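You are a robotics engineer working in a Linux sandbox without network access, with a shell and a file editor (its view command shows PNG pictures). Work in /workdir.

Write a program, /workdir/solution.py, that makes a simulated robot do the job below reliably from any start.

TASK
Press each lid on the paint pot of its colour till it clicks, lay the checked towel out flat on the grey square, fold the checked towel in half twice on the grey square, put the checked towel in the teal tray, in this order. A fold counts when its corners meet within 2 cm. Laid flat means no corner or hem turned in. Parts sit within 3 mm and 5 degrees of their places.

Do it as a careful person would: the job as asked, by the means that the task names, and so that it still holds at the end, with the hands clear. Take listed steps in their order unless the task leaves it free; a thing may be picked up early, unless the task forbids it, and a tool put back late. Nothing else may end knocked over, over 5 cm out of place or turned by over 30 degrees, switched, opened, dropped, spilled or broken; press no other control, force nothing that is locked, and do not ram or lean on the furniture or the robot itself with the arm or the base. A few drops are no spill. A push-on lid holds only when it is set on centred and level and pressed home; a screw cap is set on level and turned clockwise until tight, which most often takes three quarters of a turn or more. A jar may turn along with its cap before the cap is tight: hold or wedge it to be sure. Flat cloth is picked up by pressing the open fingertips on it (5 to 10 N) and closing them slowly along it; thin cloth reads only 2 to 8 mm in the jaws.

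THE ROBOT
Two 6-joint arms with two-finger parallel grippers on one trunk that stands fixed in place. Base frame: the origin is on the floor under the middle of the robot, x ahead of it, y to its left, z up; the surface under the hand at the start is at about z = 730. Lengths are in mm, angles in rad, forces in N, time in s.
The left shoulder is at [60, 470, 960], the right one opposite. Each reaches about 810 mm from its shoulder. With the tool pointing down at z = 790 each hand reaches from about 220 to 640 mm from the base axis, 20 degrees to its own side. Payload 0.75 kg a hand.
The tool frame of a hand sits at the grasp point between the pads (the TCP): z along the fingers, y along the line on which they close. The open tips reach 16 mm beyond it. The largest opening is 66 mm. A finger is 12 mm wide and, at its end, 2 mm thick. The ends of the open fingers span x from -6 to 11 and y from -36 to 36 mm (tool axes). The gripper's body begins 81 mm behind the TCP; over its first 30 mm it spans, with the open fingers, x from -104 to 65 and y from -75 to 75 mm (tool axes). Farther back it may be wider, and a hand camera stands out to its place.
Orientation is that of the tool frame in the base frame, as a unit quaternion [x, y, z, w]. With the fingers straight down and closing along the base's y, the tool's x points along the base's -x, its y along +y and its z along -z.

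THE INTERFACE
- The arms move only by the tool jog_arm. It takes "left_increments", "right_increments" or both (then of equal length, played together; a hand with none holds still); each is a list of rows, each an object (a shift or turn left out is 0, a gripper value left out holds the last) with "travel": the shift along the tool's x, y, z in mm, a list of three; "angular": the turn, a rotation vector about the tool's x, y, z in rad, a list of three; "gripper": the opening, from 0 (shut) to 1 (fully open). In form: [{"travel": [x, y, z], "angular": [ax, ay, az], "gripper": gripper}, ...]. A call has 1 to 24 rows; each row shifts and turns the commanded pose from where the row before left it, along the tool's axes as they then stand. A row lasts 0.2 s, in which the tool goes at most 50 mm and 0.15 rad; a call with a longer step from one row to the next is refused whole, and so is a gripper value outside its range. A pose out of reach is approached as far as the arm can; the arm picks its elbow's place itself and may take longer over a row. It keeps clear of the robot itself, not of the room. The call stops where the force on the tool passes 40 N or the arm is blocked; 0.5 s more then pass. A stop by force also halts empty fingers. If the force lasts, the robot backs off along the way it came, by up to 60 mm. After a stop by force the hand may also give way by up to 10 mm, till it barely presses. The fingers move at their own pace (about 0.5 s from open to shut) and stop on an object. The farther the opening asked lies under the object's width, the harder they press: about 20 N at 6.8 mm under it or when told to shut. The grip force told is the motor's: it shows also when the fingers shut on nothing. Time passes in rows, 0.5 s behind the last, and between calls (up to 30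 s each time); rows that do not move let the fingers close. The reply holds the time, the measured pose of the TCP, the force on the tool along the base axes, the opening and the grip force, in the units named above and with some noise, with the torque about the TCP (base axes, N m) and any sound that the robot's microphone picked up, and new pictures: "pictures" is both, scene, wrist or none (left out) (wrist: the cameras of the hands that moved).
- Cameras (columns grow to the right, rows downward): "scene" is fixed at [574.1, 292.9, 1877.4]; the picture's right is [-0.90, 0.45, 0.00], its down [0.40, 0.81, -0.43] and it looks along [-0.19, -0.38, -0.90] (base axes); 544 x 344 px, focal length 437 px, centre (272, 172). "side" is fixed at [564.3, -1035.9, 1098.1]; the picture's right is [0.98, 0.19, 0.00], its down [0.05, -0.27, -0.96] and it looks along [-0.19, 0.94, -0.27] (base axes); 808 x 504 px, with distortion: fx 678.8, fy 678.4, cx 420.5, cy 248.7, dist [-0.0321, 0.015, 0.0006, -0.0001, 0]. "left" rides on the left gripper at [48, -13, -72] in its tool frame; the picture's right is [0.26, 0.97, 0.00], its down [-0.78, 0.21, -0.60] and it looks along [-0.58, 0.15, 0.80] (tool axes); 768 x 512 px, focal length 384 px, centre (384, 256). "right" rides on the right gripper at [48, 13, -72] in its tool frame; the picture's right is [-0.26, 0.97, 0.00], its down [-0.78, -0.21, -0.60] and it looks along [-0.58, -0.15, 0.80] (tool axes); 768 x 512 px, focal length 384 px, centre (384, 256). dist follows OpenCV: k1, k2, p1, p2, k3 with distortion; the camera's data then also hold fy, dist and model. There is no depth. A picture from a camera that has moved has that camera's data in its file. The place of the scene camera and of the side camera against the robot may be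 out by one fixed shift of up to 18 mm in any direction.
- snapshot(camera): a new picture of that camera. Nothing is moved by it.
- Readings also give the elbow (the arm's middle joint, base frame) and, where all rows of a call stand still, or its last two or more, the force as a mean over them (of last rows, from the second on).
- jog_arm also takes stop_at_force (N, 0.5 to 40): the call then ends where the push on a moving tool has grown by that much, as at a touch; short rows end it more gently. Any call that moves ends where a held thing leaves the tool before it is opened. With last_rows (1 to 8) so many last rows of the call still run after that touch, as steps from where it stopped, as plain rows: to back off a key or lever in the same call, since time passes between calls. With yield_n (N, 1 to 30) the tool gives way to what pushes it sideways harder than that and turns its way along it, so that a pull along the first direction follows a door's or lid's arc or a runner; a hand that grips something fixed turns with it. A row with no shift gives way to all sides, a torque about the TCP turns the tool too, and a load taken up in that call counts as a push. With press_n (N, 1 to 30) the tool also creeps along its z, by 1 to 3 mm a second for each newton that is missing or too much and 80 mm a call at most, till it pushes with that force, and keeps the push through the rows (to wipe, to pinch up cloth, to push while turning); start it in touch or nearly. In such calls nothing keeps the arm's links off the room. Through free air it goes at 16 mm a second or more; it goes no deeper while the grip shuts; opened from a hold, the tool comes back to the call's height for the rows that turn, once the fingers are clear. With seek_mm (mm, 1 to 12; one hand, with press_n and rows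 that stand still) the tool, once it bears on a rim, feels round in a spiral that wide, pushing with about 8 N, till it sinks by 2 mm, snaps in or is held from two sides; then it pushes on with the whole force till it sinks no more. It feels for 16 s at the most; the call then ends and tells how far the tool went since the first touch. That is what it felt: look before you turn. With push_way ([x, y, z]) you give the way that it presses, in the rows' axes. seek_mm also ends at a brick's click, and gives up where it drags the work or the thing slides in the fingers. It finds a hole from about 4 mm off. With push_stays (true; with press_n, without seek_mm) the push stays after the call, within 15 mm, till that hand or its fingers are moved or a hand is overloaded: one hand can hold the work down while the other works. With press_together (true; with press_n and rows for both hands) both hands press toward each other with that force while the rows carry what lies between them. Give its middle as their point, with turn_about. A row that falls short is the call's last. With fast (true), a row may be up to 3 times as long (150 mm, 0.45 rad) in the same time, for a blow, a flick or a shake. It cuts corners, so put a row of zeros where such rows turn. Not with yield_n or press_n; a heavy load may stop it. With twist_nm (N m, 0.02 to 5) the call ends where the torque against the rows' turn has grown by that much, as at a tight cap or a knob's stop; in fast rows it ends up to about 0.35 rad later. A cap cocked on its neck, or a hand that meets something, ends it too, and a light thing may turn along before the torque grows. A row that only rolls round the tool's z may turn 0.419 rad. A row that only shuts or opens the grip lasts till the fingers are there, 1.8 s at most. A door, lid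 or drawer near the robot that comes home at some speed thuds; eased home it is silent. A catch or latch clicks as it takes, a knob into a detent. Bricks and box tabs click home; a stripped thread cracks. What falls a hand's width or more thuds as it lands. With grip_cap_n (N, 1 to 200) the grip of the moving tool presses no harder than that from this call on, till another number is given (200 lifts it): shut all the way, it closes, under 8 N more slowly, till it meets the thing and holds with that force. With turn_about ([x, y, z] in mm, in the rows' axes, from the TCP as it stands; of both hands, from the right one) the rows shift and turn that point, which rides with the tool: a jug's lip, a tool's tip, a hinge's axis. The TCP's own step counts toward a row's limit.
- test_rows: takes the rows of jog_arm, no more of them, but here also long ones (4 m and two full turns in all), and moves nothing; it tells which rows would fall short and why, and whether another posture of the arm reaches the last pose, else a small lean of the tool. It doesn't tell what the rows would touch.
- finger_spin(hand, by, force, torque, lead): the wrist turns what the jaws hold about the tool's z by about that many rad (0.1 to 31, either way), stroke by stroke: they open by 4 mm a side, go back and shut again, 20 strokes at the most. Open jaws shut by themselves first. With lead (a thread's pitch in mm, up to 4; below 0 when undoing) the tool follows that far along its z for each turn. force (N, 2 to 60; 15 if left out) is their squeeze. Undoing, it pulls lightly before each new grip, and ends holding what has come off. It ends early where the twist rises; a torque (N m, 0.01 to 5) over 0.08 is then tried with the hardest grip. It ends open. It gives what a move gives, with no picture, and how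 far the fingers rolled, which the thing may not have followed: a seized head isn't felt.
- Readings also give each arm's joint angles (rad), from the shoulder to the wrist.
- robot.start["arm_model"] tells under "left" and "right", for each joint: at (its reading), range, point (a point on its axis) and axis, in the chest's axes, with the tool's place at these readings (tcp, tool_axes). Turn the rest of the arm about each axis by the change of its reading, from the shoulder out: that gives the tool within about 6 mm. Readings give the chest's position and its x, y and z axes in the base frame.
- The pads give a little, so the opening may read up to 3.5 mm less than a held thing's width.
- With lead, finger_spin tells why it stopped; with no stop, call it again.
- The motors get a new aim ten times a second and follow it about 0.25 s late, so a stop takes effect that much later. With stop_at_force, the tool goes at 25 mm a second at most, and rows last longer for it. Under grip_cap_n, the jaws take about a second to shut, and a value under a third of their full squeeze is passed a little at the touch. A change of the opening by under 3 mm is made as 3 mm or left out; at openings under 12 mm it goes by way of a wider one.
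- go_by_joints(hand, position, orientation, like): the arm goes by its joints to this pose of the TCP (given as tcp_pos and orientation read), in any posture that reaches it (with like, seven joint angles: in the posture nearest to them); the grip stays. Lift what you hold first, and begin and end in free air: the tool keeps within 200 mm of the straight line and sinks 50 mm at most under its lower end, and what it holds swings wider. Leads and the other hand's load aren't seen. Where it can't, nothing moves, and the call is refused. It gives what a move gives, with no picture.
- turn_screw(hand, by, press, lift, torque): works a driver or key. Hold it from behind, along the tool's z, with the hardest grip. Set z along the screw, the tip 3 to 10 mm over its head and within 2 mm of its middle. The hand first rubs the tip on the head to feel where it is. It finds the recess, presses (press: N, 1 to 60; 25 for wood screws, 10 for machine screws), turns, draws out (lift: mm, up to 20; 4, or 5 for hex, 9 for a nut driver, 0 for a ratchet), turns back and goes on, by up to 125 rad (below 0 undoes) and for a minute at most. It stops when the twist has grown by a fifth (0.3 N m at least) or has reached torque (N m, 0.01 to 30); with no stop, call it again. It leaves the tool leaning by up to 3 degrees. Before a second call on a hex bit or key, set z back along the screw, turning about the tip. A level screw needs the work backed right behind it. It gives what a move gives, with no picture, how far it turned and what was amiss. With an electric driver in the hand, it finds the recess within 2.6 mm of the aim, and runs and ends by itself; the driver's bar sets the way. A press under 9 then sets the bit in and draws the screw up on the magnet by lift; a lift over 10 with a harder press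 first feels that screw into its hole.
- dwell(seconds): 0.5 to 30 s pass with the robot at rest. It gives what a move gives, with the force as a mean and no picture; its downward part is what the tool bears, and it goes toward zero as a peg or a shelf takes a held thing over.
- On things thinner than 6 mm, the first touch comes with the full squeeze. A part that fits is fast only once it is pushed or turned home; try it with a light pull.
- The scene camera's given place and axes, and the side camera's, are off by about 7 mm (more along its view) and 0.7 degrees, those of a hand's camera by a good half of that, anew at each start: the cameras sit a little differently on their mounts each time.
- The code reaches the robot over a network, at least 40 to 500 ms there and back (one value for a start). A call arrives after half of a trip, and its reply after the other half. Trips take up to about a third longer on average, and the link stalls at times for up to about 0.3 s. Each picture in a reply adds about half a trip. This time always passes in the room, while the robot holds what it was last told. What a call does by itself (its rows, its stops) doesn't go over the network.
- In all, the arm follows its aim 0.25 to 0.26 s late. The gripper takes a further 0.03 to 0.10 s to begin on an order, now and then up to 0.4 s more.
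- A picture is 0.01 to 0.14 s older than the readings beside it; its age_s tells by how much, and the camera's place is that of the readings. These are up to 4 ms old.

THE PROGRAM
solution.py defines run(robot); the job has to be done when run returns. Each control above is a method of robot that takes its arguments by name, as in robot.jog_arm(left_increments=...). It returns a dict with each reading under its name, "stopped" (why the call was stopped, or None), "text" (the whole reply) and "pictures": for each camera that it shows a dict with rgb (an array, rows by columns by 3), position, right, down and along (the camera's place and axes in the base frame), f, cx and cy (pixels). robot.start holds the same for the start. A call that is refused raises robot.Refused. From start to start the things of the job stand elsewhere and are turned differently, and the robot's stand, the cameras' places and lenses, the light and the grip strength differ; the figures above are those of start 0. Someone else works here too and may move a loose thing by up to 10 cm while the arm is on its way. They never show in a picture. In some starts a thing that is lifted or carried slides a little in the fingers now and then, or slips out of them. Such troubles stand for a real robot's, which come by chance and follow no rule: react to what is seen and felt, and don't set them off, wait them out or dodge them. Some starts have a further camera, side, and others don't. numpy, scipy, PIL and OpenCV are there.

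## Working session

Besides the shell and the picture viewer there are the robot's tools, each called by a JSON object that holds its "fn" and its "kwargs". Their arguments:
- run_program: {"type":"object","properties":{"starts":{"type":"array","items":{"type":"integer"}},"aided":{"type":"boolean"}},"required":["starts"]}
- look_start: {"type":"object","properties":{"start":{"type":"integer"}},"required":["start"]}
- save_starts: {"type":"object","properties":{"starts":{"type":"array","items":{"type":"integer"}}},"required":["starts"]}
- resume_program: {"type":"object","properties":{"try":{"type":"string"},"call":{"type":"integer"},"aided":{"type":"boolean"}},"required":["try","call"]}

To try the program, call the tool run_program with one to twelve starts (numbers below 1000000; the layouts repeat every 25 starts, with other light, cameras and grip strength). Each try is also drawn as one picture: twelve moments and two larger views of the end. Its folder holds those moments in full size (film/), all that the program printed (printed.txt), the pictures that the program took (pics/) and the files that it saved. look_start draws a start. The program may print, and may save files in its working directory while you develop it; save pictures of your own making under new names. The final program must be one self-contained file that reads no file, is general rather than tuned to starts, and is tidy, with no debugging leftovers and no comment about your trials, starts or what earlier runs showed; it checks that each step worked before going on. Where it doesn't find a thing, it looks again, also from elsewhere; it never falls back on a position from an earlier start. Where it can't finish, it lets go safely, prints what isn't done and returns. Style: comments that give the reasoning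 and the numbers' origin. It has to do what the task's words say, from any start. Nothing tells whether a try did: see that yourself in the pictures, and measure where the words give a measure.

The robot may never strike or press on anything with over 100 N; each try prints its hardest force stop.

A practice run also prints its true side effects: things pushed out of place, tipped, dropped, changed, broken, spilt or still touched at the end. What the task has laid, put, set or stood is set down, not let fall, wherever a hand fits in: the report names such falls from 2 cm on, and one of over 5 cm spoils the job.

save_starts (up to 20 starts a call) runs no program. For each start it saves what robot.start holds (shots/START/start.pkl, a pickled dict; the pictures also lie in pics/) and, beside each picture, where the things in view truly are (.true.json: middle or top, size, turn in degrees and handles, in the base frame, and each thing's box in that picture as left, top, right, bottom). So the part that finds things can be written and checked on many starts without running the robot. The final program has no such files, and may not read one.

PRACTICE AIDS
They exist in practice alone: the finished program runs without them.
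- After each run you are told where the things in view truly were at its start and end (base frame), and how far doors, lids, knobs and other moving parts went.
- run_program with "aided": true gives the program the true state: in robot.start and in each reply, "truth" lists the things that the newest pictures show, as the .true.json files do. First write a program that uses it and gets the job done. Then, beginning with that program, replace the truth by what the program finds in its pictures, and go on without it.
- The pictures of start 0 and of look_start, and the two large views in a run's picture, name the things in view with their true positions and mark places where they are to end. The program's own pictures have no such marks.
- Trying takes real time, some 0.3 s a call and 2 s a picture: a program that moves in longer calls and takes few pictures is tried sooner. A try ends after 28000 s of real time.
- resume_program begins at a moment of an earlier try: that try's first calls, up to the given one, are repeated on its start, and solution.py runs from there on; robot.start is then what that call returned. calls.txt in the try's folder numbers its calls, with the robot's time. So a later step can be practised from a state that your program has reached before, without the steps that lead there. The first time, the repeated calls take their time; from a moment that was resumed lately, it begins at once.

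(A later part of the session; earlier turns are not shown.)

```bash
cd /workdir; cat src/a_head.py src/b_arm.py
```

```text
"""Lids onto the paint pots; towel laid flat, folded twice and put in the tray.

Lengths are in mm and angles in degrees unless a name says otherwise. A hand's
pose is the point between its fingertips and the tool's axes, both as they
truly are: each arm is first calibrated on the grid of the grey square.
"""
import cv2
import numpy as np
from scipy import ndimage
from scipy.optimize import least_squares
from scipy.spatial.transform import Rotation

TABLE = 730.0
UP = np.array([0.0, 0.0, 1.0])
TIP = 16.0  # the fingertips lie this far beyond the TCP
OPEN = 66.0  # the widest opening

# Sizes of the things, measured in the pictures.
SQUARE = np.array([500.0, 560.0])  # the grey square, along x and y
GRID = 50.0  # the pitch of its grid ...
GRID_START = np.array([35.0, 40.0])  # ... and its first lines, from the near right corner


class Unfinished(Exception):
    """A step cannot be completed."""


# ---------------------------------------------------------------- geometry

def vec(*values):
    return np.array(values, float)


def at(xy, z):
    return vec(xy[0], xy[1], z)


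def norm(v):
    return float(np.linalg.norm(v))


def unit(v):
    return np.asarray(v, float) / max(norm(v), 1e-9)


def across(v):
    """The plane vector v turned a quarter turn to the left."""
    return vec(-v[1], v[0])


def bearing(v):
    return float(np.degrees(np.arctan2(v[1], v[0])))


def heading(angle):
    return vec(np.cos(np.radians(angle)), np.sin(np.radians(angle)))


def wrap(value, period=360.0):
    return (value + period / 2) % period - period / 2


def turn(rotvec):
    return Rotation.from_rotvec(rotvec).as_matrix()


def rotvec(matrix):
    return Rotation.from_matrix(matrix).as_rotvec()


def tool(yaw, lean=0.0, towards=None):
    """Tool axes with the hand camera facing yaw and the tips swung out by lean.

    The tips swing towards yaw unless told otherwise, which keeps both at one height.
    """
    axis = -across(heading(yaw if towards is None else towards))
    return (turn(at(axis, 0) * np.radians(lean)) @ turn(UP * np.radians(yaw))
            @ np.diag([-1.0, 1.0, -1.0]))


def white_of(pixels):
    """The colour of white under this light: the mean of the brighter, nearly grey pixels."""
    pixels = pixels.reshape(-1, 3)
    level = pixels.mean(1)
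    greyish = (np.ptp(pixels, axis=1) < 0.22 * level) & (pixels.max(1) < 252)
    if greyish.sum() < 50:
        return np.full(3, 200.0)
    pixels, level = pixels[greyish], level[greyish]
    return pixels[level >= np.percentile(level, 70)].mean(0)


class View:
    """A picture with its camera's pose."""

    def __init__(self, picture):
        self.rgb = np.asarray(picture["rgb"])
        self.f = float(picture["f"])
        self.centre = vec(picture["cx"], picture["cy"]) - 0.5  # pixel middles are whole numbers here
        self.position = np.array(picture["position"], float)
        self.axes = np.column_stack([picture["right"], picture["down"], picture["along"]]).astype(float)
        self.free = np.ones(self.rgb.shape[:2], bool)  # pixels that no finger hides
        self.white = white_of(self.rgb[::4, ::4].astype(np.float32))

    def project(self, points):
        local = (np.asarray(points, float) - self.position) @ self.axes
        return local[..., :2] / np.maximum(local[..., 2:], 1e-3) * self.f + self.centre

    def rays(self, pixels):
        plane = (np.asarray(pixels, float) - self.centre) / self.f
        return np.concatenate([plane, np.ones_like(plane[..., :1])], -1) @ self.axes.T

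    def on_plane(self, pixels, z):
        rays = self.rays(pixels)
        return self.position[:2] + rays[..., :2] * (z - self.position[2]) / np.minimum(rays[..., 2:], -1e-3)

    def pixels(self):
        rows, cols = np.indices(self.rgb.shape[:2])
        return np.dstack([cols, rows])

    @staticmethod
    def cells(low, high, cell, z):
        """Points of the plane z between two corners, indexed [x, y]."""
        x, y = np.meshgrid(np.arange(low[0], high[0], cell), np.arange(low[1], high[1], cell), indexing="ij")
        return np.dstack([x, y, np.full_like(x, z)])

    def sample(self, image, points):
        """An image of this view's size at the pixels of points; 0 outside."""
        uv = np.clip(self.project(points), -9, 9999).astype(np.float32)
        return cv2.remap(np.asarray(image, np.float32), uv if uv.ndim == 3 else uv[None], None, cv2.INTER_LINEAR)

    def from_above(self, low, high, cell=1.0, z=TABLE):
        """The plane z between two corners, and which of its cells are seen."""
        points = self.cells(low, high, cell, z)
        return self.sample(self.rgb, points), self.sample(self.free, points) > 0.99

# ---------------------------------------------------------------- the arms

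JOINTS = [0, 1, 3, 4, 5, 6]  # the third of the seven readings belongs to no joint
# How far off the calibration's unknowns are likely to be: six joint zeros, the
# hand camera's turn and shift on its mount, and the shift of the whole arm.
SPREAD = np.r_[np.radians([1.5, 0.5, 0.6, 3, 2.5, 3]), np.radians([0.4] * 3), [4.0] * 3, 15, 15, 1.5]
# How far each joint trails its command, measured by stepping it to and fro.
FRICTION = np.radians([0.1, 0.3, 0.38, 0.15, 0.18, 0.1])


class Arm:
    """One arm's kinematics, and the errors that lie between its readings and the truth."""

    def __init__(self, name, start):
        model = start["arm_model"][name]
        chest = np.array(start["chest position"], float)
        self.name = name
        self.axis = np.array([unit(model["axis"][j]) for j in JOINTS])
        self.point = np.array([model["point"][j] for j in JOINTS]) + chest
        self.zero = np.array([model["at"][j] for j in JOINTS])
        self.range = np.array([model["range"][j] for j in JOINTS])
        self.tcp = np.array(model["tcp"]) + chest
        self.axes = Rotation.from_matrix(model["tool_axes"]).as_matrix()
        self.shoulder = self.point[1]
        self.error = np.zeros(len(SPREAD))
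        self.sightings = []
        self.lead = np.zeros(6)  # by how much each joint's command is ahead of the joint
        self.update(start)

    def update(self, reply):
        self.read_tcp = np.array(reply[self.name + "_tcp_pos"], float)
        self.read_axes = Rotation.from_quat(reply[self.name + "_orientation"]).as_matrix()
        self.joints = np.array(reply[self.name + "_joint angles"], float)[JOINTS]
        self.width = reply[self.name + "_gripper_width"]
        self.squeeze = reply[self.name + "_grip_force"]
        self.force = np.array(reply[self.name + "_ft_force"], float)

    def forward(self, joints):
        """The TCP, the tool's axes and the Jacobian at these joint angles."""
        spin, shift, axes, points = np.eye(3), np.zeros(3), [], []
        steps = turn(self.axis * (joints - self.zero)[:, None])
        for axis, point, step in zip(self.axis, self.point, steps):
            axes.append(spin @ axis)
            points.append(spin @ point + shift)
            shift = shift + spin @ (point - step @ point)
            spin = spin @ step
        tcp = spin @ self.tcp + shift
        return tcp, spin @ self.axes, np.vstack([np.cross(axes, tcp - np.array(points)).T, np.transpose(axes)])

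    def inverse(self, tcp, axes):
        """Joint angles for a pose, elbow up, or None where it is out of reach."""
        way = tcp - 200 * axes[:, 2] - self.shoulder  # the wrist lies 200 mm behind the TCP
        waist = np.arctan2(way[1], way[0])
        roll = np.radians(wrap(bearing(axes[:2, 1]) - 90 - np.degrees(waist)))
        joints = vec(waist * self.axis[0, 2], 0.4, 1.7, 0, 1.0, roll * -self.axis[0, 2])
        weight = np.repeat([1.0, 200.0], 3)
        for _ in range(40):
            here, here_axes, jacobian = self.forward(joints)
            miss = np.r_[tcp - here, rotvec(axes @ here_axes.T)] * weight
            if norm(miss) < 0.02:
                inside = np.all((joints > self.range[:, 0]) & (joints < self.range[:, 1]))
                return joints if inside else None
            jacobian = jacobian * weight[:, None]
            step = np.linalg.solve(jacobian.T @ jacobian + 4 * np.eye(6), jacobian.T @ miss)
            joints = joints + step * min(1.0, 0.4 / np.abs(step).max())
        return None

    def correction(self, joints, error=None):
        """The turn and shift that take a read pose to the true one at these joint angles."""
        error = self.error if error is None else error
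        tcp, axes, _ = self.forward(joints)
        true_tcp, true_axes, _ = self.forward(joints + error[:6])
        spin = true_axes @ axes.T
        return spin, true_tcp + error[12:] - spin @ tcp

    def pose(self):
        spin, shift = self.correction(self.joints)
        axes = spin @ self.read_axes
        return spin @ self.read_tcp + shift + TIP * axes[:, 2], axes

    @property
    def tip(self):
        return self.pose()[0]

    def as_read(self, tip, axes):
        """What TCP and axes will read when the hand truly has this pose."""
        tcp = tip - TIP * axes[:, 2]
        joints = self.inverse(tcp - self.error[12:], axes)
        spin, shift = self.correction(self.joints if joints is None else joints - self.error[:6])
        return spin.T @ (tcp - shift), spin.T @ axes

    def with_lead(self, poses):
        """The commands for a run of read poses: each joint is led by its friction, the way it is to go."""
        commands, last = [], None
        for tcp, axes in poses:
            joints = self.inverse(tcp, axes)
            if joints is not None:
                # The shoulder's friction grows with its load, and so with the reach.
                friction = FRICTION + np.eye(6)[1] * np.radians(0.0017) * norm((tcp - self.shoulder)[:2])
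                if last is not None:
                    # A very small turn takes up only part of the lead, so that it cannot overshoot by much.
                    self.lead = np.clip(self.lead + 4 * (joints - last), -friction, friction)
                last = joints
            twist = self.forward(self.joints if last is None else last)[2] @ self.lead
            commands.append((tcp + twist[:3], turn(twist[3:]) @ axes))
        return commands

    def lean_for(self, tip, towards=None):
        """The least lean with which the arm reaches tip.

        The links are 606 mm long together; short of 580 the elbow keeps enough bend to be steered.
        """
        towards = self.bearing(tip) if towards is None else towards
        stretch = [norm(tip - (200 + TIP) * tool(towards, lean)[:, 2] - self.shoulder) for lean in range(71)]
        return next((lean for lean, s in enumerate(stretch) if s < 580), int(np.argmin(stretch)))

    def bearing(self, point):
        return bearing(np.asarray(point)[:2] - self.shoulder[:2])

    def reaching(self, tip, yaw=None):
        """A pose at tip, as upright as the reach allows."""
        towards = self.bearing(tip)
        return tip, tool(towards if yaw is None else yaw, self.lean_for(tip), towards)

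    def camera(self, reading, error=None):
        """The hand camera's true position and axes, from the readings that came with a picture."""
        error = self.error if error is None else error
        joints, hand_axes, position, axes = reading
        spin, shift = self.correction(joints, error)
        return (spin @ (position + hand_axes @ error[9:12]) + shift,
                spin @ turn(hand_axes @ error[6:9]) @ axes)

    def view(self, picture):
        """A hand camera's picture with its true pose, and the fingers masked out."""
        view = View(picture)
        view.reading = (self.joints, self.read_axes, view.position, view.axes)
        view.position, view.axes = self.camera(view.reading)
        view.tip, view.hand_axes = self.pose()
        hidden = np.zeros(view.free.shape, np.uint8)
        for side in (-1, 1):
            # A finger's hull from its tip back to the camera's level: x, y beyond the inner face, z.
            hull = [(x, side * (self.width / 2 + y), z - TIP)
                    for z, xs, ys in FINGER for x in xs for y in ys]
            local = (view.tip + np.array(hull) @ view.hand_axes.T - view.position) @ view.axes
            edges = np.concatenate([local + (other - local) * t for other in local for t in np.linspace(0, 1, 9)])
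            edges = edges[edges[:, 2] > 4]
            outline = edges[:, :2] / edges[:, 2:] * view.f + view.centre
            cv2.fillConvexPoly(hidden, cv2.convexHull(outline.astype(np.int32)), 1)
        view.free = hidden == 0
        return view

    def calibrate(self, reading=None, position=None, axes=None):
        """Refit the errors, with one more sighting of where the camera truly was."""
        if reading is not None:
            self.sightings.append((reading, position, axes))

        def misses(scaled):
            out = [scaled]
            for reading, position, axes in self.sightings:
                model_position, model_axes = self.camera(reading, scaled * SPREAD)
                # The grid gives the camera to about 0.5 mm and 0.1 degrees.
                out += [(model_position - position) / 0.5, np.degrees(rotvec(model_axes @ axes.T)) / 0.1]
            return np.concatenate(out)

        self.error = least_squares(misses, self.error / SPREAD, loss="soft_l1", f_scale=3.0).x * SPREAD


# The fingers widen from the tips to their roots: tool z, then the spans in x and y.
FINGER = [(17.5, (-7.5, 9), (-1.5, 4)), (-45, (-34, 36), (-1.5, 24)), (-80, (-34, 36), (-1.5, 40))]

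# The hand's outermost points in tool axes, from the fingertips: the box on its
# bracket, the finger rail, the camera and the wrist.
HULL = np.array([(x, side * y, z) for side in (-1, 1) for xs, y, zs in (
    ((-110, -65), 25, (-100, -151)), ((-22, 22), 75, (-97, -127)), ((65,), 30, (-78, -104)),
    ((-35, 35), 35, (-160, -230))) for x in xs for z in zs])
# The room: the wall and its sill in x from the square's corner; the robot's own bench.
WALL, SILL, SILL_Z = 515.0, 462.0, 900.0
BENCH_X, BENCH_Z = 178.0, 832.0
OVER_ALL = 850.0  # fingertips at this height clear everything on the counter


class Rig:
    """Both arms, moved by their true poses."""

    def __init__(self, robot):
        self.robot = robot
        self.left, self.right = Arm("left", robot.start), Arm("right", robot.start)
        self.corner = None  # the grey square's near right corner
        self.snaps = 0  # how many have been heard

    def jog(self, rows, **options):
        """Play rows, given for each arm, in calls of at most 24."""
        count = max(len(r) for r in rows.values())
        for first in range(0, count, 24):
            reply = self.robot.jog_arm(
                **{arm.name + "_increments": r[first:first + 24] for arm, r in rows.items()}, **options)
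            self.left.update(reply)
            self.right.update(reply)
            self.snaps += any(line.startswith("heard") and ("snap" in line or "click" in line)
                              for line in reply["text"].splitlines())
            trace(self, rows, reply, options)
            if reply["stopped"]:
                for arm in rows:  # a stop sets the command to where the hand is
                    arm.lead = np.zeros(6)
                break
        return reply

    def move(self, paths, step=45.0, width=None, rest=0, **options):
        """Take each arm through its poses, starting from where it is read to be.

        The arms pass their n-th poses together; step is the most that a row of 0.2 s goes.
        """
        paths = {arm: [arm.as_read(*pose) for pose in (path if isinstance(path, list) else [path])]
                 for arm, path in paths.items()}
        poses = {arm: [(arm.read_tcp, arm.read_axes)] for arm in paths}
        for leg in range(max(len(path) for path in paths.values())):
            self.extend(poses, {arm: path[min(leg, len(path) - 1)] for arm, path in paths.items()}, step, 0.13)
        led = {arm: arm.with_lead(poses[arm]) for arm in paths}
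        commands = {arm: led[arm][:1] for arm in paths}
        for goals in list(zip(*led.values()))[1:]:
            self.extend(commands, dict(zip(led, goals)), 49.9, 0.149)  # the limits of a row
        rows = {arm: [{"travel": (axes.T @ (next_tcp - tcp)).tolist(), "angular": rotvec(axes.T @ next_axes).tolist()}
                      for (tcp, axes), (next_tcp, next_axes) in zip(path, path[1:])] + [{} for _ in range(rest)]
                for arm, path in commands.items()}
        if width is not None:
            for arm_rows in rows.values():
                arm_rows[0]["gripper"] = width / OPEN
        return self.jog(rows, **options)

    def extend(self, paths, goals, step, radians):
        """Continue each arm's list of poses to its goal, all in the same number of even steps."""
        change = {arm: (goals[arm][0] - path[-1][0], self.swing(arm, path[-1], goals[arm]))
                  for arm, path in paths.items()}
        count = int(max(np.ceil(max(norm(shift) / step, norm(spin) / radians, 0.5))
                        for shift, spin in change.values()))
        for arm, (shift, spin) in change.items():
            tcp, axes = paths[arm][-1]
            paths[arm] += [(tcp + shift * k / count, axes @ turn(spin * k / count)) for k in range(1, count + 1)]

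    @staticmethod
    def swing(arm, start, end):
        """The turn between two poses in tool axes, the long way round if the wrist's stop is in the short one."""
        spin = rotvec(start[1].T @ end[1])
        if norm(spin) > 1.2:
            rolls = [wrap(bearing(axes[:2, 1]) - 90 - arm.bearing(tcp)) for tcp, axes in (start, end)]
            needed = rolls[1] - rolls[0] + arm.bearing(end[0]) - arm.bearing(start[0])
            if abs(needed + np.degrees(spin[2])) > 180:
                spin = spin * (1 - 2 * np.pi / norm(spin))
        return spin

    def settle(self, poses, within=2.0, degrees=1.0, tries=5, **options):
        """Joint friction leaves a hand some mm short: ask for the rest until it is there."""
        for attempt in range(tries + 1):
            off = {}
            for arm, (tip, axes) in poses.items():
                here, here_axes = arm.pose()
                if norm(tip - here) > within or np.degrees(norm(rotvec(axes @ here_axes.T))) > degrees:
                    off[arm] = (tip, axes)
            if not off or attempt == tries:
                return not off
            self.move(off, step=20.0, **options)

    def room(self, arm, tip, axes):
        """By how many mm a pose is clear of the furniture and of the arm's own limits."""
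        tcp = tip - TIP * axes[:, 2]
        joints = arm.inverse(tcp, axes)
        if joints is None:
            return -100.0
        x, _, z = (tip + HULL @ axes.T).T
        ahead = self.corner[0] + np.where(z > SILL_Z - 20, SILL, WALL) - x
        behind = np.maximum(x - BENCH_X, z - BENCH_Z) + 8  # the robot keeps off its bench by itself
        stops = np.minimum(joints - arm.range[:, 0], arm.range[:, 1] - joints)
        return min(ahead.min(), behind.min(), z.min() - 755,  # the tray's rim
                   600 - norm(tcp - 200 * axes[:, 2] - arm.shoulder),
                   2 * np.degrees(stops.min()), np.degrees(abs(joints[4])))  # a straight wrist cannot be steered

    def best_axes(self, arm, tip, options):
        """Of (cost, axes) options the cheapest that has room at tip and on the last 45 mm before it."""
        best, least = None, np.inf
        for cost, axes in sorted(options, key=lambda option: option[0]):
            if cost < least:
                room = min(self.room(arm, tip - back * axes[:, 2], axes) for back in (0, 45))
                cost += 6 * max(0.0, 14 - room) + 30 * max(0.0, 5 - room)
                if cost < least:
                    best, least = axes, cost
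        return best

    def travel(self, arm, tip, axes, height=OVER_ALL, **options):
        """Go to a pose over the top of things, turning the hand only well away from sill and bench."""
        def stage(point):
            return vec(np.clip(point[0], 270, self.corner[0] + 300), point[1], max(point[2], height))

        here, here_axes = arm.pose()
        path = [(here - np.clip(height - here[2], 0, 45) * here_axes[:, 2], here_axes), (stage(here), here_axes),
                (stage(tip), axes), (tip, axes)]
        path = [pose for pose, before in zip(path, [(here, here_axes)] + path)
                if norm(pose[0] - before[0]) > 1 or pose[1] is not before[1]]
        return self.move({arm: path}, **options)

    def grip(self, arms, *widths, **options):
        return self.jog({arm: [{"gripper": w / OPEN} for w in widths] for arm in arms}, **options)

    def look(self, arm):
        """A picture from a hand at rest."""
        reply = self.jog({arm: [{}]}, pictures="wrist")
        return arm.view(reply["pictures"][arm.name])

    def overview(self):
        return View(self.robot.snapshot(camera="scene")["pictures"]["scene"])
```

```bash
cd /workdir; cat src/c_square.py src/d_lidsee.py
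```

```text
# ---------------------------------------------------------------- the grey square and calibration

def rim_score(image, seen):
    """For each cell, how well the square's rim fits with its near right corner there.

    The square is blue-grey and the counter around it half as bright again.
    The image has cells of 2 mm.
    """
    level = np.log(cv2.GaussianBlur(image, (0, 0), 0.8).mean(2) + 5)
    colour = np.log(cv2.GaussianBlur(image / white_of(image[seen]), (0, 0), 1.5) + 0.02)
    blue, green = colour[..., 2] - colour[..., 0], colour[..., 1] - colour[..., 0]
    grey = seen & (blue > 0.06) & (blue < 0.45) & (green < 0.25)
    size = (SQUARE / 2).astype(int)
    score = np.zeros(level.shape)
    for axis, inward in ((0, 1), (1, 1), (1, -1)):  # the far rim lies in the wall's shadow
        inner, outer = (np.roll(level, -k * inward, axis) for k in (3, -3))
        rim = np.roll(grey, -3 * inward, axis) & np.roll(seen, 3 * inward, axis) & (outer - inner > 0.25)
        length = size[1 - axis]
        total = ndimage.uniform_filter1d(rim.astype(float), length, 1 - axis, mode="constant",
                                         origin=-(length // 2)) * length
        score += total if inward > 0 else ndimage.shift(total, (0, -size[1]), order=0)
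    return cv2.GaussianBlur(score, (0, 0), 1.5)


def find_square(view):
    """The square's near right corner in a picture of the whole counter, or None."""
    low = vec(50, -500)
    score = rim_score(*view.from_above(low, (900, 900), 2.0))
    best = np.unravel_index(np.argmax(score), score.shape)
    return low + 2.0 * np.array(best) if score[best] > 80 else None


def grid_points(view, corner):
    """Points on the square's faint grid lines, and the lines' directions, in pixels."""
    pixels = view.pixels()
    rays = view.rays(pixels)
    place = view.on_plane(pixels, TABLE) - corner
    usable = view.free & np.all((place > 0) & (place < SQUARE), 2)
    usable &= rays[..., 2] < -0.35 * np.linalg.norm(rays, axis=2)  # too flat a view blurs the lines
    smooth = cv2.GaussianBlur(view.rgb.astype(np.float32), (0, 0), 2) + 3
    blue, level = np.log(smooth[..., 2] / smooth[..., 0]), np.log(smooth.mean(2))
    if usable.sum() < 5000:
        return np.zeros((0, 2)), np.zeros((0, 2))
    sample = usable & (blue >= np.percentile(blue[usable], 70))  # the towel is never the bluer of the two
    usable &= (abs(blue - np.median(blue[sample])) < 0.09) & (abs(level - np.median(level[sample])) < 0.4)
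    usable = cv2.erode(cv2.morphologyEx(usable.astype(np.uint8), cv2.MORPH_CLOSE, np.ones((5, 5))),
                       np.ones((11, 11))) > 0
    if usable.sum() < 3000:
        return np.zeros((0, 2)), np.zeros((0, 2))

    # A bright line is a crest: curved down across itself, with no slope at its middle.
    light = cv2.GaussianBlur(np.log(view.rgb.astype(np.float32).mean(2) + 5), (0, 0), 1.3)
    du, dv = (cv2.Sobel(light, -1, *order) / 8 for order in ((1, 0), (0, 1)))
    uu, uv, vv = (cv2.Sobel(d, -1, *order) / 8 for d, order in ((du, (1, 0)), (du, (0, 1)), (dv, (0, 1))))
    crest = np.maximum(np.hypot((uu - vv) / 2, uv) - (uu + vv) / 2, 0)
    angle = 0.5 * np.arctan2(cv2.GaussianBlur(-uv * crest, (0, 0), 2.5),
                             cv2.GaussianBlur((vv - uu) / 2 * crest, (0, 0), 2.5))
    nu, nv = np.cos(angle), np.sin(angle)
    bend = -(uu * nu * nu + 2 * uv * nu * nv + vv * nv * nv)
    offset = (du * nu + dv * nv) / np.maximum(bend, 1e-9)
    on_line = usable & (bend > 3.7 * np.median(abs(uu[usable]))) & (abs(offset) < 0.6)  # 2.5 times the grain
    _, labels, stats, _ = cv2.connectedComponentsWithStats(on_line.astype(np.uint8))
    on_line &= (stats[:, 2:4].max(1) >= 10)[labels]
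    normal = np.column_stack([nu[on_line], nv[on_line]])
    points = pixels[on_line] + offset[on_line, None] * normal
    every = max(1, len(points) // 1500)
    return points[::every], (normal[:, ::-1] * (-1, 1))[::every]


def grid_pose(view, corner, search):
    """The camera's pose as the grid shows it, or None; with search, from a guess that is degrees off.

    The grid repeats, so the position is the one nearest to the view's own.
    """
    points, along = grid_points(view, corner)
    if len(points) < 300:
        return None

    def spread(rays, spin):  # where rays meet the table, per mm of the camera's height
        rays = rays @ turn(spin).T
        return rays[:, :2] / -rays[:, 2:]

    rays, still = view.rays(points), np.zeros(3)
    height = view.position[2] - TABLE
    way = spread(view.rays(points + along), still) - spread(rays, still)
    which = np.arange(len(points)), (abs(way[:, 0]) > abs(way[:, 1])).astype(int)  # the coordinate a line fixes
    if min(np.bincount(which[1], minlength=2)) < 80:
        return None
    pixel = height * np.linalg.norm(spread(view.rays(points + along[:, ::-1] * (1, -1)), still)
                                    - spread(rays, still), axis=1)
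    guess = np.r_[still, height, view.position[:2] - corner - GRID_START]
    if search:
        # The right turn and height make the lines periodic, wherever they lie.
        best, heights, fixed = 0.0, height + np.arange(-16, 17, max(2.0, 0.02 * height)), which[1][::4]
        angles = np.radians(np.arange(-10.5, 11, 1.5))
        for spin in np.stack(np.meshgrid(angles, angles, angles), -1).reshape(-1, 3):
            lines = spread(rays[::4], spin)[np.arange(len(fixed)), fixed]
            waves = np.exp((2j * np.pi / GRID * np.outer(heights, lines)).astype(np.complex64))
            sums = np.column_stack([waves[:, fixed == k].sum(1) for k in (0, 1)])
            strength = abs(sums).sum(1)
            if strength.max() > best:
                best, k = strength.max(), strength.argmax()
                guess = np.r_[spin, heights[k], -np.angle(sums[k]) * GRID / (2 * np.pi)]

    def misses(x):
        return wrap((spread(rays, x[:3]) * x[3] + x[4:])[which], GRID) / pixel

    for tolerance in (4.0, 1.5, 0.6):
        guess = least_squares(misses, guess, loss="cauchy", f_scale=tolerance, x_scale=[0.01] * 3 + [1] * 3).x
    if np.mean(abs(misses(guess)) < 1) < 0.75:
        return None
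    xy = view.position[:2] + wrap(guess[4:] + corner + GRID_START - view.position[:2], GRID)
    return at(xy, TABLE + guess[3]), turn(guess[:3]) @ view.axes


def count_squares(view, corner):
    """How many mm of whole grid squares a view's position is out by, told by the square's rim; or None."""
    low = corner - 160
    score = rim_score(*view.from_above(low, corner + SQUARE + 160, 2.0))
    steps = [vec(i, j) * GRID for i in range(-2, 3) for j in range(-2, 3)]
    scores = [score[tuple(((corner + s - low) / 2).round().astype(int))] for s in steps]
    second, best = np.argsort(scores)[-2:]
    return steps[best] if scores[best] > scores[second] + 12 else None


def calibrate(rig):
    """Find the square, then both arms' errors from their cameras' views of its grid.

    The poses differ in stretch, height, lean and roll, so that each joint's error shows by itself.
    """
    rig.corner = find_square(View(rig.robot.start["pictures"]["scene"]))
    if rig.corner is None:
        rig.move({rig.left: rig.left.reaching(vec(300, 470, 1050))})
        rig.corner = find_square(rig.overview())
    if rig.corner is None:
        rig.corner = find_square(rig.look(rig.left))
    if rig.corner is None:
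        raise Unfinished("the grey square is not to be seen")
    tours = {  # from the square's corner: x, y, height; then yaw and extra lean
        rig.left: [(110, 200, 250, -90, 0), (220, 140, 70, -40, 15), (300, 300, 80, -130, 0),
                   (110, 250, 70, 20, 0), (150, 400, 260, -20, -20)],
        rig.right: [(90, -60, 230, 80, 0), (120, 50, 110, 10, 0), (230, 20, 140, 140, 0),
                    (110, -170, 280, 75, 20), (200, -160, 190, 95, 0)]}
    for arm, tour in tours.items():
        for x, y, height, yaw, lean in tour + tour[:3]:
            if len(arm.sightings) == len(tour):
                break
            tip = at(rig.corner + (x, y), TABLE + height)
            rig.move({arm: (tip, tool(yaw, arm.lean_for(tip) + lean, arm.bearing(tip)))}, width=OPEN)
            view = rig.look(arm)
            found = grid_pose(view, rig.corner, search=len(arm.sightings) < 3)
            if found is None:
                continue
            if not arm.sightings:
                view.position, view.axes = found
                slip = count_squares(view, rig.corner)
                if slip is None:
                    continue
                found = view.position - at(slip, 0), view.axes
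                if arm is rig.left:  # this arm tells better than the scene camera where the square is
                    moved = (arm.camera(view.reading)[0] - found[0])[:2]
                    rig.corner, found = rig.corner + moved, (found[0] + at(moved, 0), found[1])
            arm.calibrate(view.reading, *found)
            say('cal', arm.name, rig.corner, np.degrees(arm.error[:9]), arm.error[9:], 'pred', view.position - found[0], np.degrees(rotvec(view.axes @ found[1].T)))
        if len(arm.sightings) < 3:
            raise Unfinished("the %s hand's camera does not make out the square's grid" % arm.name)


# ---------------------------------------------------------------- seeing lids and pots

LID_RADIUS, LID_HEIGHT = 17.0, 11.0
RIM_RADIUS, RIM_Z, POT_PITCH = 13.5, 771.0, 54.0  # the middle of a pot's white rim; the pots' spacing
# Hue, and the least chroma as a share of white, in the order in which the pots stand.
# Glare pales a lid but keeps both. Wood has the orange's hue with a chroma of 0.3.
PAINTS = {"blue": (221, 0.17), "yellow": (49, 0.22), "purple": (265, 0.13), "orange": (23, 0.38)}


def circle(count):
    angles = np.linspace(0, 360, count, endpoint=False)
    return np.column_stack([*heading(angles), 0 * angles])


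def hue_chroma(rgb, white):
    hsv = cv2.cvtColor(np.atleast_3d(rgb / white).astype(np.float32), cv2.COLOR_RGB2HSV)
    return hsv[..., 0], hsv[..., 1] * hsv[..., 2]


def paint_strength(view, colour):
    """Each pixel's chroma where it has this paint's hue; 1 is the least that a lid has."""
    hue, chroma = hue_chroma(cv2.GaussianBlur(view.rgb.astype(np.float32), (0, 0), 0.8), view.white)
    own_hue, least = PAINTS[colour]
    return chroma / least * np.clip((17 - abs(wrap(hue - own_hue))) / 6, 0, 1)


def fit_lid(view, colour, top, up=UP, loose=np.eye(3)[:2]):
    """Refine a lid's top centre on its outline, moving it along the loose directions only.

    Also gives the share of the outline that was found.
    """
    strength = np.sqrt(paint_strength(view, colour) + 0.5)  # the root lets a dim side count like a bright top
    outward = circle(72) @ turn(np.cross(UP, up)).T
    for reach in (7.0, 4.0, 2.0, 1.5):
        rim = top + LID_RADIUS * outward
        # Where the side faces the camera, the outline is the lid's lower edge.
        rim -= LID_HEIGHT * np.outer(np.sum(outward * (view.position - rim), 1) > 0, up)
        steps = np.arange(-reach - 1, reach + 1.01, 0.125)
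        probes = rim[:, None] + steps[:, None] * outward[:, None]
        profile, free = view.sample(strength, probes), view.sample(view.free, probes) > 0.99
        drop = (profile[:, :-16] - profile[:, 16:] + profile[:, 4:-12] - profile[:, 12:-4]) / 2
        drop *= free[:, :-16] & free[:, 16:]
        best = drop.argmax(1)
        found = (drop.max(1) > 0.15) & (best > 0) & (best < drop.shape[1] - 1)
        if found.sum() < 10:
            return top, 0.0
        rays = (rim - view.position)[found]
        # How far the outline moves outward for a shift of the lid.
        gain = outward[found] - np.outer(np.sum(outward[found] * rays, 1) / (rays @ up), up)
        gain, offset = gain @ loose.T, steps[best[found] + 8]
        shift = least_squares(lambda x: np.r_[gain @ x - offset, 0.1 * x], np.zeros(len(loose)),
                              loss="cauchy", f_scale=reach / 3).x
        top = top + shift @ loose
    return top, np.sum(abs(gain @ shift - offset) < 1.2) / len(outward)


def find_lid(view, colour, area, pot):
    """The top centre of the lid of this colour on the counter, between the area's corners; or None."""
    cells = view.cells(*area, 2.0, TABLE + LID_HEIGHT)
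    mask = (view.sample(paint_strength(view, colour), cells) > 1) & (view.sample(view.free, cells) > 0.99)
    labels, count = ndimage.label(mask)
    best, best_share = None, 0.3  # the towel may hide more than half of a lid
    for k in 1 + np.flatnonzero(np.bincount(labels.ravel(), minlength=count + 1)[1:] > 60):
        top = cells[labels == k].mean(0)
        if pot is not None and min(norm(view.on_plane(view.project(top), z) - pot[:2]) for z in (750, 760, 770)) < 18:
            continue
        top, share = fit_lid(view, colour, top)
        if share > best_share:
            best, best_share = top, share
    return best


def rim_likeness(view, centres):
    """How much of a white rim, brighter than what lies inside and outside it, shows around each centre."""
    pale = np.log((view.rgb / view.white).min(2) + 0.1).astype(np.float32)
    free = view.free.astype(np.float32)
    inside, outside = 0.0, 0.0
    for way in circle(24):
        inner, rim, outer = (view.sample(pale, centres + (RIM_RADIUS + d) * way) for d in (-2.3, 0, 2.3))
        seen = (view.sample(free, centres + RIM_RADIUS * way) > 0.99) / 24
        inside = inside + seen * np.clip((rim - inner) / 0.4, -0.5, 1)
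        outside = outside + seen * np.clip((rim - outer) / 0.15, -0.5, 1)
    return np.sqrt(np.maximum(inside, 0) * np.maximum(outside, 0))


def find_pots(view, area):
    """The rim centres of the open pots between the area's corners, by the colour of their paint."""
    centres = view.cells(*area, 1.0, RIM_Z)
    score = rim_likeness(view, centres)
    pots = {}
    for peak in centres[(score == ndimage.maximum_filter(score, 25)) & (score > 0.55)]:
        paint = view.sample(view.rgb, peak + 6 * circle(12)).mean(1, keepdims=True)
        hue, chroma = (value.item() for value in hue_chroma(paint, view.white))
        near = view.cells(peak - 1.5, peak + 1.5, 0.1, RIM_Z)
        fine = ndimage.gaussian_filter(rim_likeness(view, near), 3)
        for colour, (own_hue, least) in PAINTS.items():
            if abs(wrap(hue - own_hue)) < 14 and chroma > least / 2:
                pots[colour] = near[np.unravel_index(fine.argmax(), fine.shape)]
    return pots
```

```bash
cd /workdir; cat src/e_lids.py; cat dev/devlog.py dev/e11.py mk.py lib.py
```

```text
# ---------------------------------------------------------------- putting the lids on

SEATED = RIM_Z + 4.5  # the top of a lid that is home
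# Where the right hand looks for lids and pots: x and y from the square's corner, height, yaw.
LOOKOUTS = [(230, -230, 300, -80), (230, -370, 300, -80), (120, -300, 280, 0), (280, -300, 280, 0),
            (230, -80, 300, -80), (280, -100, 280, 0), (100, -330, 200, -40), (280, -400, 200, 60)]


def stripes_in(rgb, white):
    """The towel's red checks; where only warp or weft is red they are pale."""
    hue, chroma = hue_chroma(rgb, white)
    return (abs(wrap(hue - 2)) < 11) & (chroma > 0.17 * (rgb / white).max(2)) & (chroma > 0.05)


class Lids:
    """The right hand puts the four lids on."""

    def __init__(self, rig, towel):
        self.rig, self.arm, self.towel = rig, rig.right, towel
        self.area = rig.corner + (-25, -490), rig.corner + (WALL, 30)  # the counter right of the square
        self.lids, self.pots, self.closed = {}, {}, []

    def run(self):
        for colour in PAINTS:
            for _ in range(6):
                if self.fetch(colour) and self.set_on(colour):
                    break
                self.put_back()
            else:
                raise Unfinished("the %s lid is not on its pot" % colour)
            self.closed.append(colour)

    def look(self):
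        view = self.rig.look(self.arm)
        self.pots.update(find_pots(view, self.area))
        return view

    def survey(self, colour):
        """Look around until this colour's lid and pot are both known."""
        for x, y, height, yaw in LOOKOUTS:
            if colour in self.lids and colour in self.pots:
                break
            self.rig.travel(self.arm, *self.arm.reaching(at(self.rig.corner + (x, y), TABLE + height), yaw))
            view = self.look()
            for other in PAINTS:
                top = None if other in self.closed else find_lid(view, other, self.area, self.pots.get(other))
                if top is not None:
                    self.lids[other] = top
        say('survey', self.lids, self.pots)
        return colour in self.lids and colour in self.pots

    def grasp_axes(self, top, clutter=lambda yaw: 0.0):
        """The most upright hand that has room at a lid; it leans only so that both tips stay level."""
        tip, options = at(top, TABLE + 4), []
        for off in range(-165, 166, 15):
            yaw = self.arm.bearing(top) + off
            for lean in range(-35, 36, 7):
                hull = tip + HULL @ tool(yaw, lean).T
                bumps = sum(norm(point[:2] - pot[:2]) < 40 for point in hull[hull[:, 2] < SEATED + 8]
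                            for pot in self.pots.values())
                options.append((abs(off) / 15 + 2 * abs(lean) + clutter(yaw) + 100 * bumps, tool(yaw, lean)))
        return self.rig.best_axes(self.arm, tip, options)

    def surroundings(self, view, colour, top):
        """A cost for each yaw of what lies where the fingers would come down, and whether the towel is in the way."""
        cells = view.cells(top - 70, top + 70, 1.0, TABLE + 5)
        rgb, seen = view.sample(view.rgb, cells), view.sample(view.free, cells) > 0.99
        own = view.sample(paint_strength(view, colour), cells) > 0.3
        own = ndimage.binary_dilation(own & (np.linalg.norm(cells - top, axis=2) < 30), iterations=4)
        things = (hue_chroma(rgb, view.white)[1] > 0.14) & seen & ~own
        cloth = ndimage.binary_opening(stripes_in(rgb, view.white) & seen & ~own, iterations=2)
        things[0, 0] = cloth[0, 0] = True  # so that a distance is defined on a bare counter too
        # White cloth reaches up to 20 mm past the last stripe.
        to_things, to_cloth = ndimage.distance_transform_edt(~things), ndimage.distance_transform_edt(~cloth) - 20

        def gap(distance, yaw):
            return min(distance[tuple((70 + side * 26 * across(heading(yaw))).astype(int))] for side in (-1, 1))

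        def clutter(yaw):
            return 4 * max(0.0, 20 - min(gap(to_things, yaw), gap(to_cloth, yaw)))

        face = top + np.concatenate([radius * circle(24) for radius in (7, 11, 14)])
        hidden = np.mean(view.sample(paint_strength(view, colour), face) < 0.6) > 0.06
        return clutter, hidden or max(gap(to_cloth, yaw) for yaw in range(0, 180, 15)) < 5

    def fetch(self, colour):
        """Pick a lid up, looking once more from just above it: things get moved."""
        rig, arm = self.rig, self.arm
        if not self.survey(colour):
            self.towel.take_to_square()  # it may hide the lid
            return False
        top = self.lids.pop(colour)
        axes = self.grasp_axes(top)
        for attempt in range(3):
            rig.travel(arm, at(top, TABLE + 4) - 48 * axes[:, 2], axes, width=50)
            view = self.look()
            found = find_lid(view, colour, (top[:2] - 120, top[:2] + 120), self.pots[colour])
            say('lid', colour, top, found)
            if found is None:
                return False
            moved, top = norm(found - top), found
            if moved > 15:
                axes = self.grasp_axes(top)
                continue
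            clutter, covered = self.surroundings(view, colour, top)
            if covered and self.towel.take_to_square():
                return False
            better = self.grasp_axes(top, clutter)
            if attempt == 2 or norm(rotvec(axes.T @ better)) < 0.1:
                break
            axes = better
        else:
            return False
        grasp = at(top, TABLE + 3.5 + 6 * abs(axes[2, 0]))  # a leaning tip's corner lies lower
        for back in (20, 9, 0):
            if rig.move({arm: (grasp - back * axes[:, 2], axes)}, step=10, stop_at_force=14)["stopped"]:
                return False
        rig.grip([arm], 0)
        tip, axes = arm.pose()
        # The lid's top centre and its upward axis, in tool axes; the jaws centre it along y.
        self.held, self.held_up = axes.T @ (top - tip) * (1, 0, 1), axes.T @ UP
        self.source = tip, axes
        return self.holding()

    def holding(self):
        return abs(self.arm.width - 2 * LID_RADIUS + 1) < 2.5 and self.arm.squeeze > 5

    def put_back(self):
        """After a failure: a lid still in the fingers goes back where it lay."""
        rig, arm = self.rig, self.arm
        if self.holding():
            tip, axes = self.source
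            rig.travel(arm, tip - 45 * axes[:, 2], axes)
            rig.move({arm: (tip, axes)}, step=8, stop_at_force=10)
        rig.grip([arm], 50)

    def above_pot(self, colour):
        """Take the lid to where its pot shows past it; gives the rim's centre and the hand's axes, or None."""
        rig, arm = self.rig, self.arm
        for _ in range(4):
            pot = self.pots.pop(colour)
            options = []
            for off in range(-165, 166, 15):  # turned about the upright only, the lid stays level
                axes = turn(UP * np.radians(arm.bearing(pot) + off + 90 - bearing(self.source[1][:2, 1])))
                axes = axes @ self.source[1]
                options.append((abs(off) / 15, axes @ turn(np.cross(self.held_up, axes.T @ UP))))
            axes = rig.best_axes(arm, at(pot, SEATED - 7), options)
            beyond = at(unit(-axes[:2, 0]) * 14, 0)
            rig.travel(arm, at(pot, SEATED + 36) + beyond, axes, height=SEATED + 40, step=35)
            view = self.look()
            if not self.holding():
                self.pots.setdefault(colour, pot)
                return None
            if colour in self.pots and norm(self.pots[colour] - pot) < 12:
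                # A lid may have slid in the fingers on the way.
                level = np.array([np.cross(view.hand_axes[:, 1], view.hand_axes @ self.held_up)])
                top, share = fit_lid(view, colour, view.tip + view.hand_axes @ self.held,
                                     view.hand_axes @ self.held_up, level)
                say('pot', pot, self.pots[colour], 'held', self.held, view.hand_axes.T @ (top - view.tip), share)
                if share > 0.25:
                    self.held = view.hand_axes.T @ (top - view.tip)
                return self.pots[colour], axes
            self.lids[colour] = None
            found = self.survey(colour)
            del self.lids[colour]
            if not found:
                return None
        return None

    def set_on(self, colour):
        """Lower the lid over the rim, press till it clicks, let go and look."""
        rig, arm = self.rig, self.arm
        snaps = rig.snaps
        for _ in range(3):
            found = self.above_pot(colour)
            if found is None:
                return False
            pot, axes = found
            home = at(pot, SEATED) - axes @ self.held
            rig.move({arm: (home + 26 * UP, axes)}, step=10)
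            for height in (17, 11, 8):  # the lid's edge meets the rim 6 mm over home
                rig.move({arm: (home + height * UP + at(arm.tip - home, 0) * 0.3, axes)}, step=6)
            rig.move({arm: (home - 6 * UP + at(arm.tip - home, 0) * 0.3, axes)}, step=2.5, stop_at_force=6)
            say('touch', arm.tip - home)
            if abs(arm.tip[2] - home[2]) < 3.5 or rig.snaps > snaps:
                break
        else:
            return False  # it kept landing on the rim
        self.press(snaps, (7, 12, 17))
        rig.move({arm: (arm.tip + 2 * UP, axes)})
        rig.grip([arm], 46)
        for attempt in range(3):
            rig.move({arm: (at(pot, SEATED) - 42 * axes[:, 2], axes)}, step=20, width=46)
            view = self.look()
            top, share = fit_lid(view, colour, at(pot, SEATED))
            say('on pot', top - pot, share, rig.snaps - snaps)
            if colour in find_pots(view, (pot[:2] - 30, pot[:2] + 30)) or share < 0.5 or norm((top - pot)[:2]) > 12:
                return False
            if rig.snaps > snaps:
                return True
            if attempt < 2:  # it slid in the fingers before it clicked: press on its top
                rig.move({arm: (top + 12 * UP, axes)}, step=10, width=10)
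                rig.move({arm: (top - 10 * UP, axes)}, step=3, stop_at_force=5)
                self.press(snaps, (10, 16, 22, 28))
        return False

    def press(self, snaps, forces):
        """Press by steps, since a large step overshoots, and no harder than the click needs."""
        for force in forces:
            if self.rig.snaps == snaps:
                self.rig.jog({self.arm: [{}] * 6}, press_n=force, push_way=(self.arm.read_axes.T @ -UP).tolist())

import pickle, time, sys
np.set_printoptions(precision=1,suppress=True,linewidth=220)
_f=open('log.txt','w'); LOG=[]; _N=[0]; _T=[time.time()]
def say(*a): print(*a,file=_f,flush=True)
def trace(rig,rows,reply,options):
    _N[0]+=1; fr=sys._getframe(2); names=[]
    while fr and len(names)<3:
        if fr.f_code.co_name not in('jog','move','<module>'): names.append(fr.f_code.co_name)
        if fr.f_code.co_name=='run': break
        fr=fr.f_back
    for arm in rows:
        tip,R=arm.pose()
        say('#%d'%_N[0],'/'.join(names[::-1]),arm.name[0],'t=%.0f/%.0f'%(reply['time_s'],time.time()-_T[0]),tip,'roll %.1f lean %.0f'%(np.degrees(np.arcsin(R[2,1])),np.degrees(np.arccos(min(1,-R[2,2])))),'F',arm.force.round().astype(int),'w',arm.width,arm.squeeze,('STOP '+reply['stopped'].split(':',1)[-1][:44] if reply['stopped'] else ''),*[l[:170] for l in reply['text'].split('\n') if ('sound' in l or 'short' in l or 'click' in l or 'heard' in l)])
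    if reply.get('truth'): rig.truth={t['name']:t for t in reply['truth']} if not hasattr(rig,'truth') else {**rig.truth,**{t['name']:t for t in reply['truth']}}
_view=Arm.view; _V=[0]
def view(self,picture):
    v=_view(self,picture); _V[0]+=1
    with open('v%03d_%s.pkl'%(_N[0],self.name),'wb') as f:
        pickle.dump(dict(jpg=None,position=v.position,axes=v.axes,tip=v.tip,hand_axes=v.hand_axes,width=self.width,reading=v.reading,read_position=picture['position'],free=np.packbits(v.free),corner=_RIG[0].corner,truth=getattr(_RIG[0],'truth',None),png=cv2.imencode('.png',v.rgb[...,::-1])[1]),f)
    return v
Arm.view=view
_RIG=[None]; _init=Rig.__init__; _ov=Rig.overview
def init(self,robot):
    _init(self,robot); _RIG[0]=self
    if robot.start.get('truth'): self.truth={t['name']:t for t in robot.start['truth']}
Rig.__init__=init
def truth_towel(rig,note=''):
    r=rig.robot.snapshot(camera='scene'); _N[0]+=1
    rig.truth={**getattr(rig,'truth',{}),**{t['name']:t for t in r['truth']}}; t=rig.truth['checked towel']
    C=np.array(t['own_corners']); say('#%d'%_N[0],'TOWEL',note,C.astype(int).tolist(),t['lies_open'],t['top_z'],'edges',np.linalg.norm(C-np.roll(C,-1,0),axis=1))
    return C
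def save_state(rig):
    say('STATE',_N[0],repr(dict(corner=rig.corner.round(2).tolist(),left=rig.left.error.round(5).tolist(),right=rig.right.error.round(5).tolist())))
def load_state(rig,s):
    rig.corner=np.array(s['corner']);rig.left.error=np.array(s['left']);rig.right.error=np.array(s['right'])
class T0:
    def take_to_square(self): say('TOWEL IN THE WAY'); return False
def run(robot):
    rig=Rig(robot)
    calibrate(rig); save_state(rig)
    try: Lids(rig,T0()).run()
    except Unfinished as e: print(e)
    rig.travel(rig.right,*rig.right.reaching(vec(330,-400,950)))
import sys,glob,pickle,re
args=sys.argv[1:]; extra=''
if '--from' in args:
    i=args.index('--from'); run=args[i+1]; del args[i:i+2]
    s=int(run.split('start')[1])%25
    d=pickle.load(open(f'/workdir/shots/{s}/start.pkl','rb'))
    st=[l for l in open(f'/workdir/runs/{run}/log.txt') if l.startswith('STATE')][0].split(' ',2)[2]
    extra=f"\nMODEL={d['arm_model']!r}\nSTATE={st}\ndef resumed(robot):\n    robot.start['arm_model']=MODEL; robot.start['chest position']=[0,0,960]\n    rig=Rig(robot); load_state(rig,STATE); save_state(rig); return rig\n"
parts=[open(p).read() for p in sorted(glob.glob('/workdir/src/*.py'))]
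parts+= [open('/workdir/dev/devlog.py').read(),extra]+[open(p).read() for p in args]
s='\n'.join(parts); compile(s,'s','exec'); open('/workdir/solution.py','w').write(s)
import glob,pickle,os,numpy as np,cv2
for _p in sorted(glob.glob('/workdir/src/*.py')): exec(compile(open(_p).read(),_p,'exec'))
np.set_printoptions(precision=1,suppress=True,linewidth=220)
say=print
def trace(*a): pass
from mont import mont
from truth import truth
def start(s): return pickle.load(open(f'/workdir/shots/{s}/start.pkl','rb'))
def loadview(f):
    d=pickle.load(open(f,'rb'));rgb=cv2.imdecode(d['png'],1)[...,::-1].copy()
    v=View(dict(rgb=rgb,f=383.7,cx=384,cy=256,position=d['position'],right=d['axes'][:,0],down=d['axes'][:,1],along=d['axes'][:,2]))
    v.free=np.unpackbits(d['free']).reshape(rgb.shape[:2])>0
    for k in('tip','hand_axes','width','reading','corner','truth'): setattr(v,k,d[k])
    return v
```

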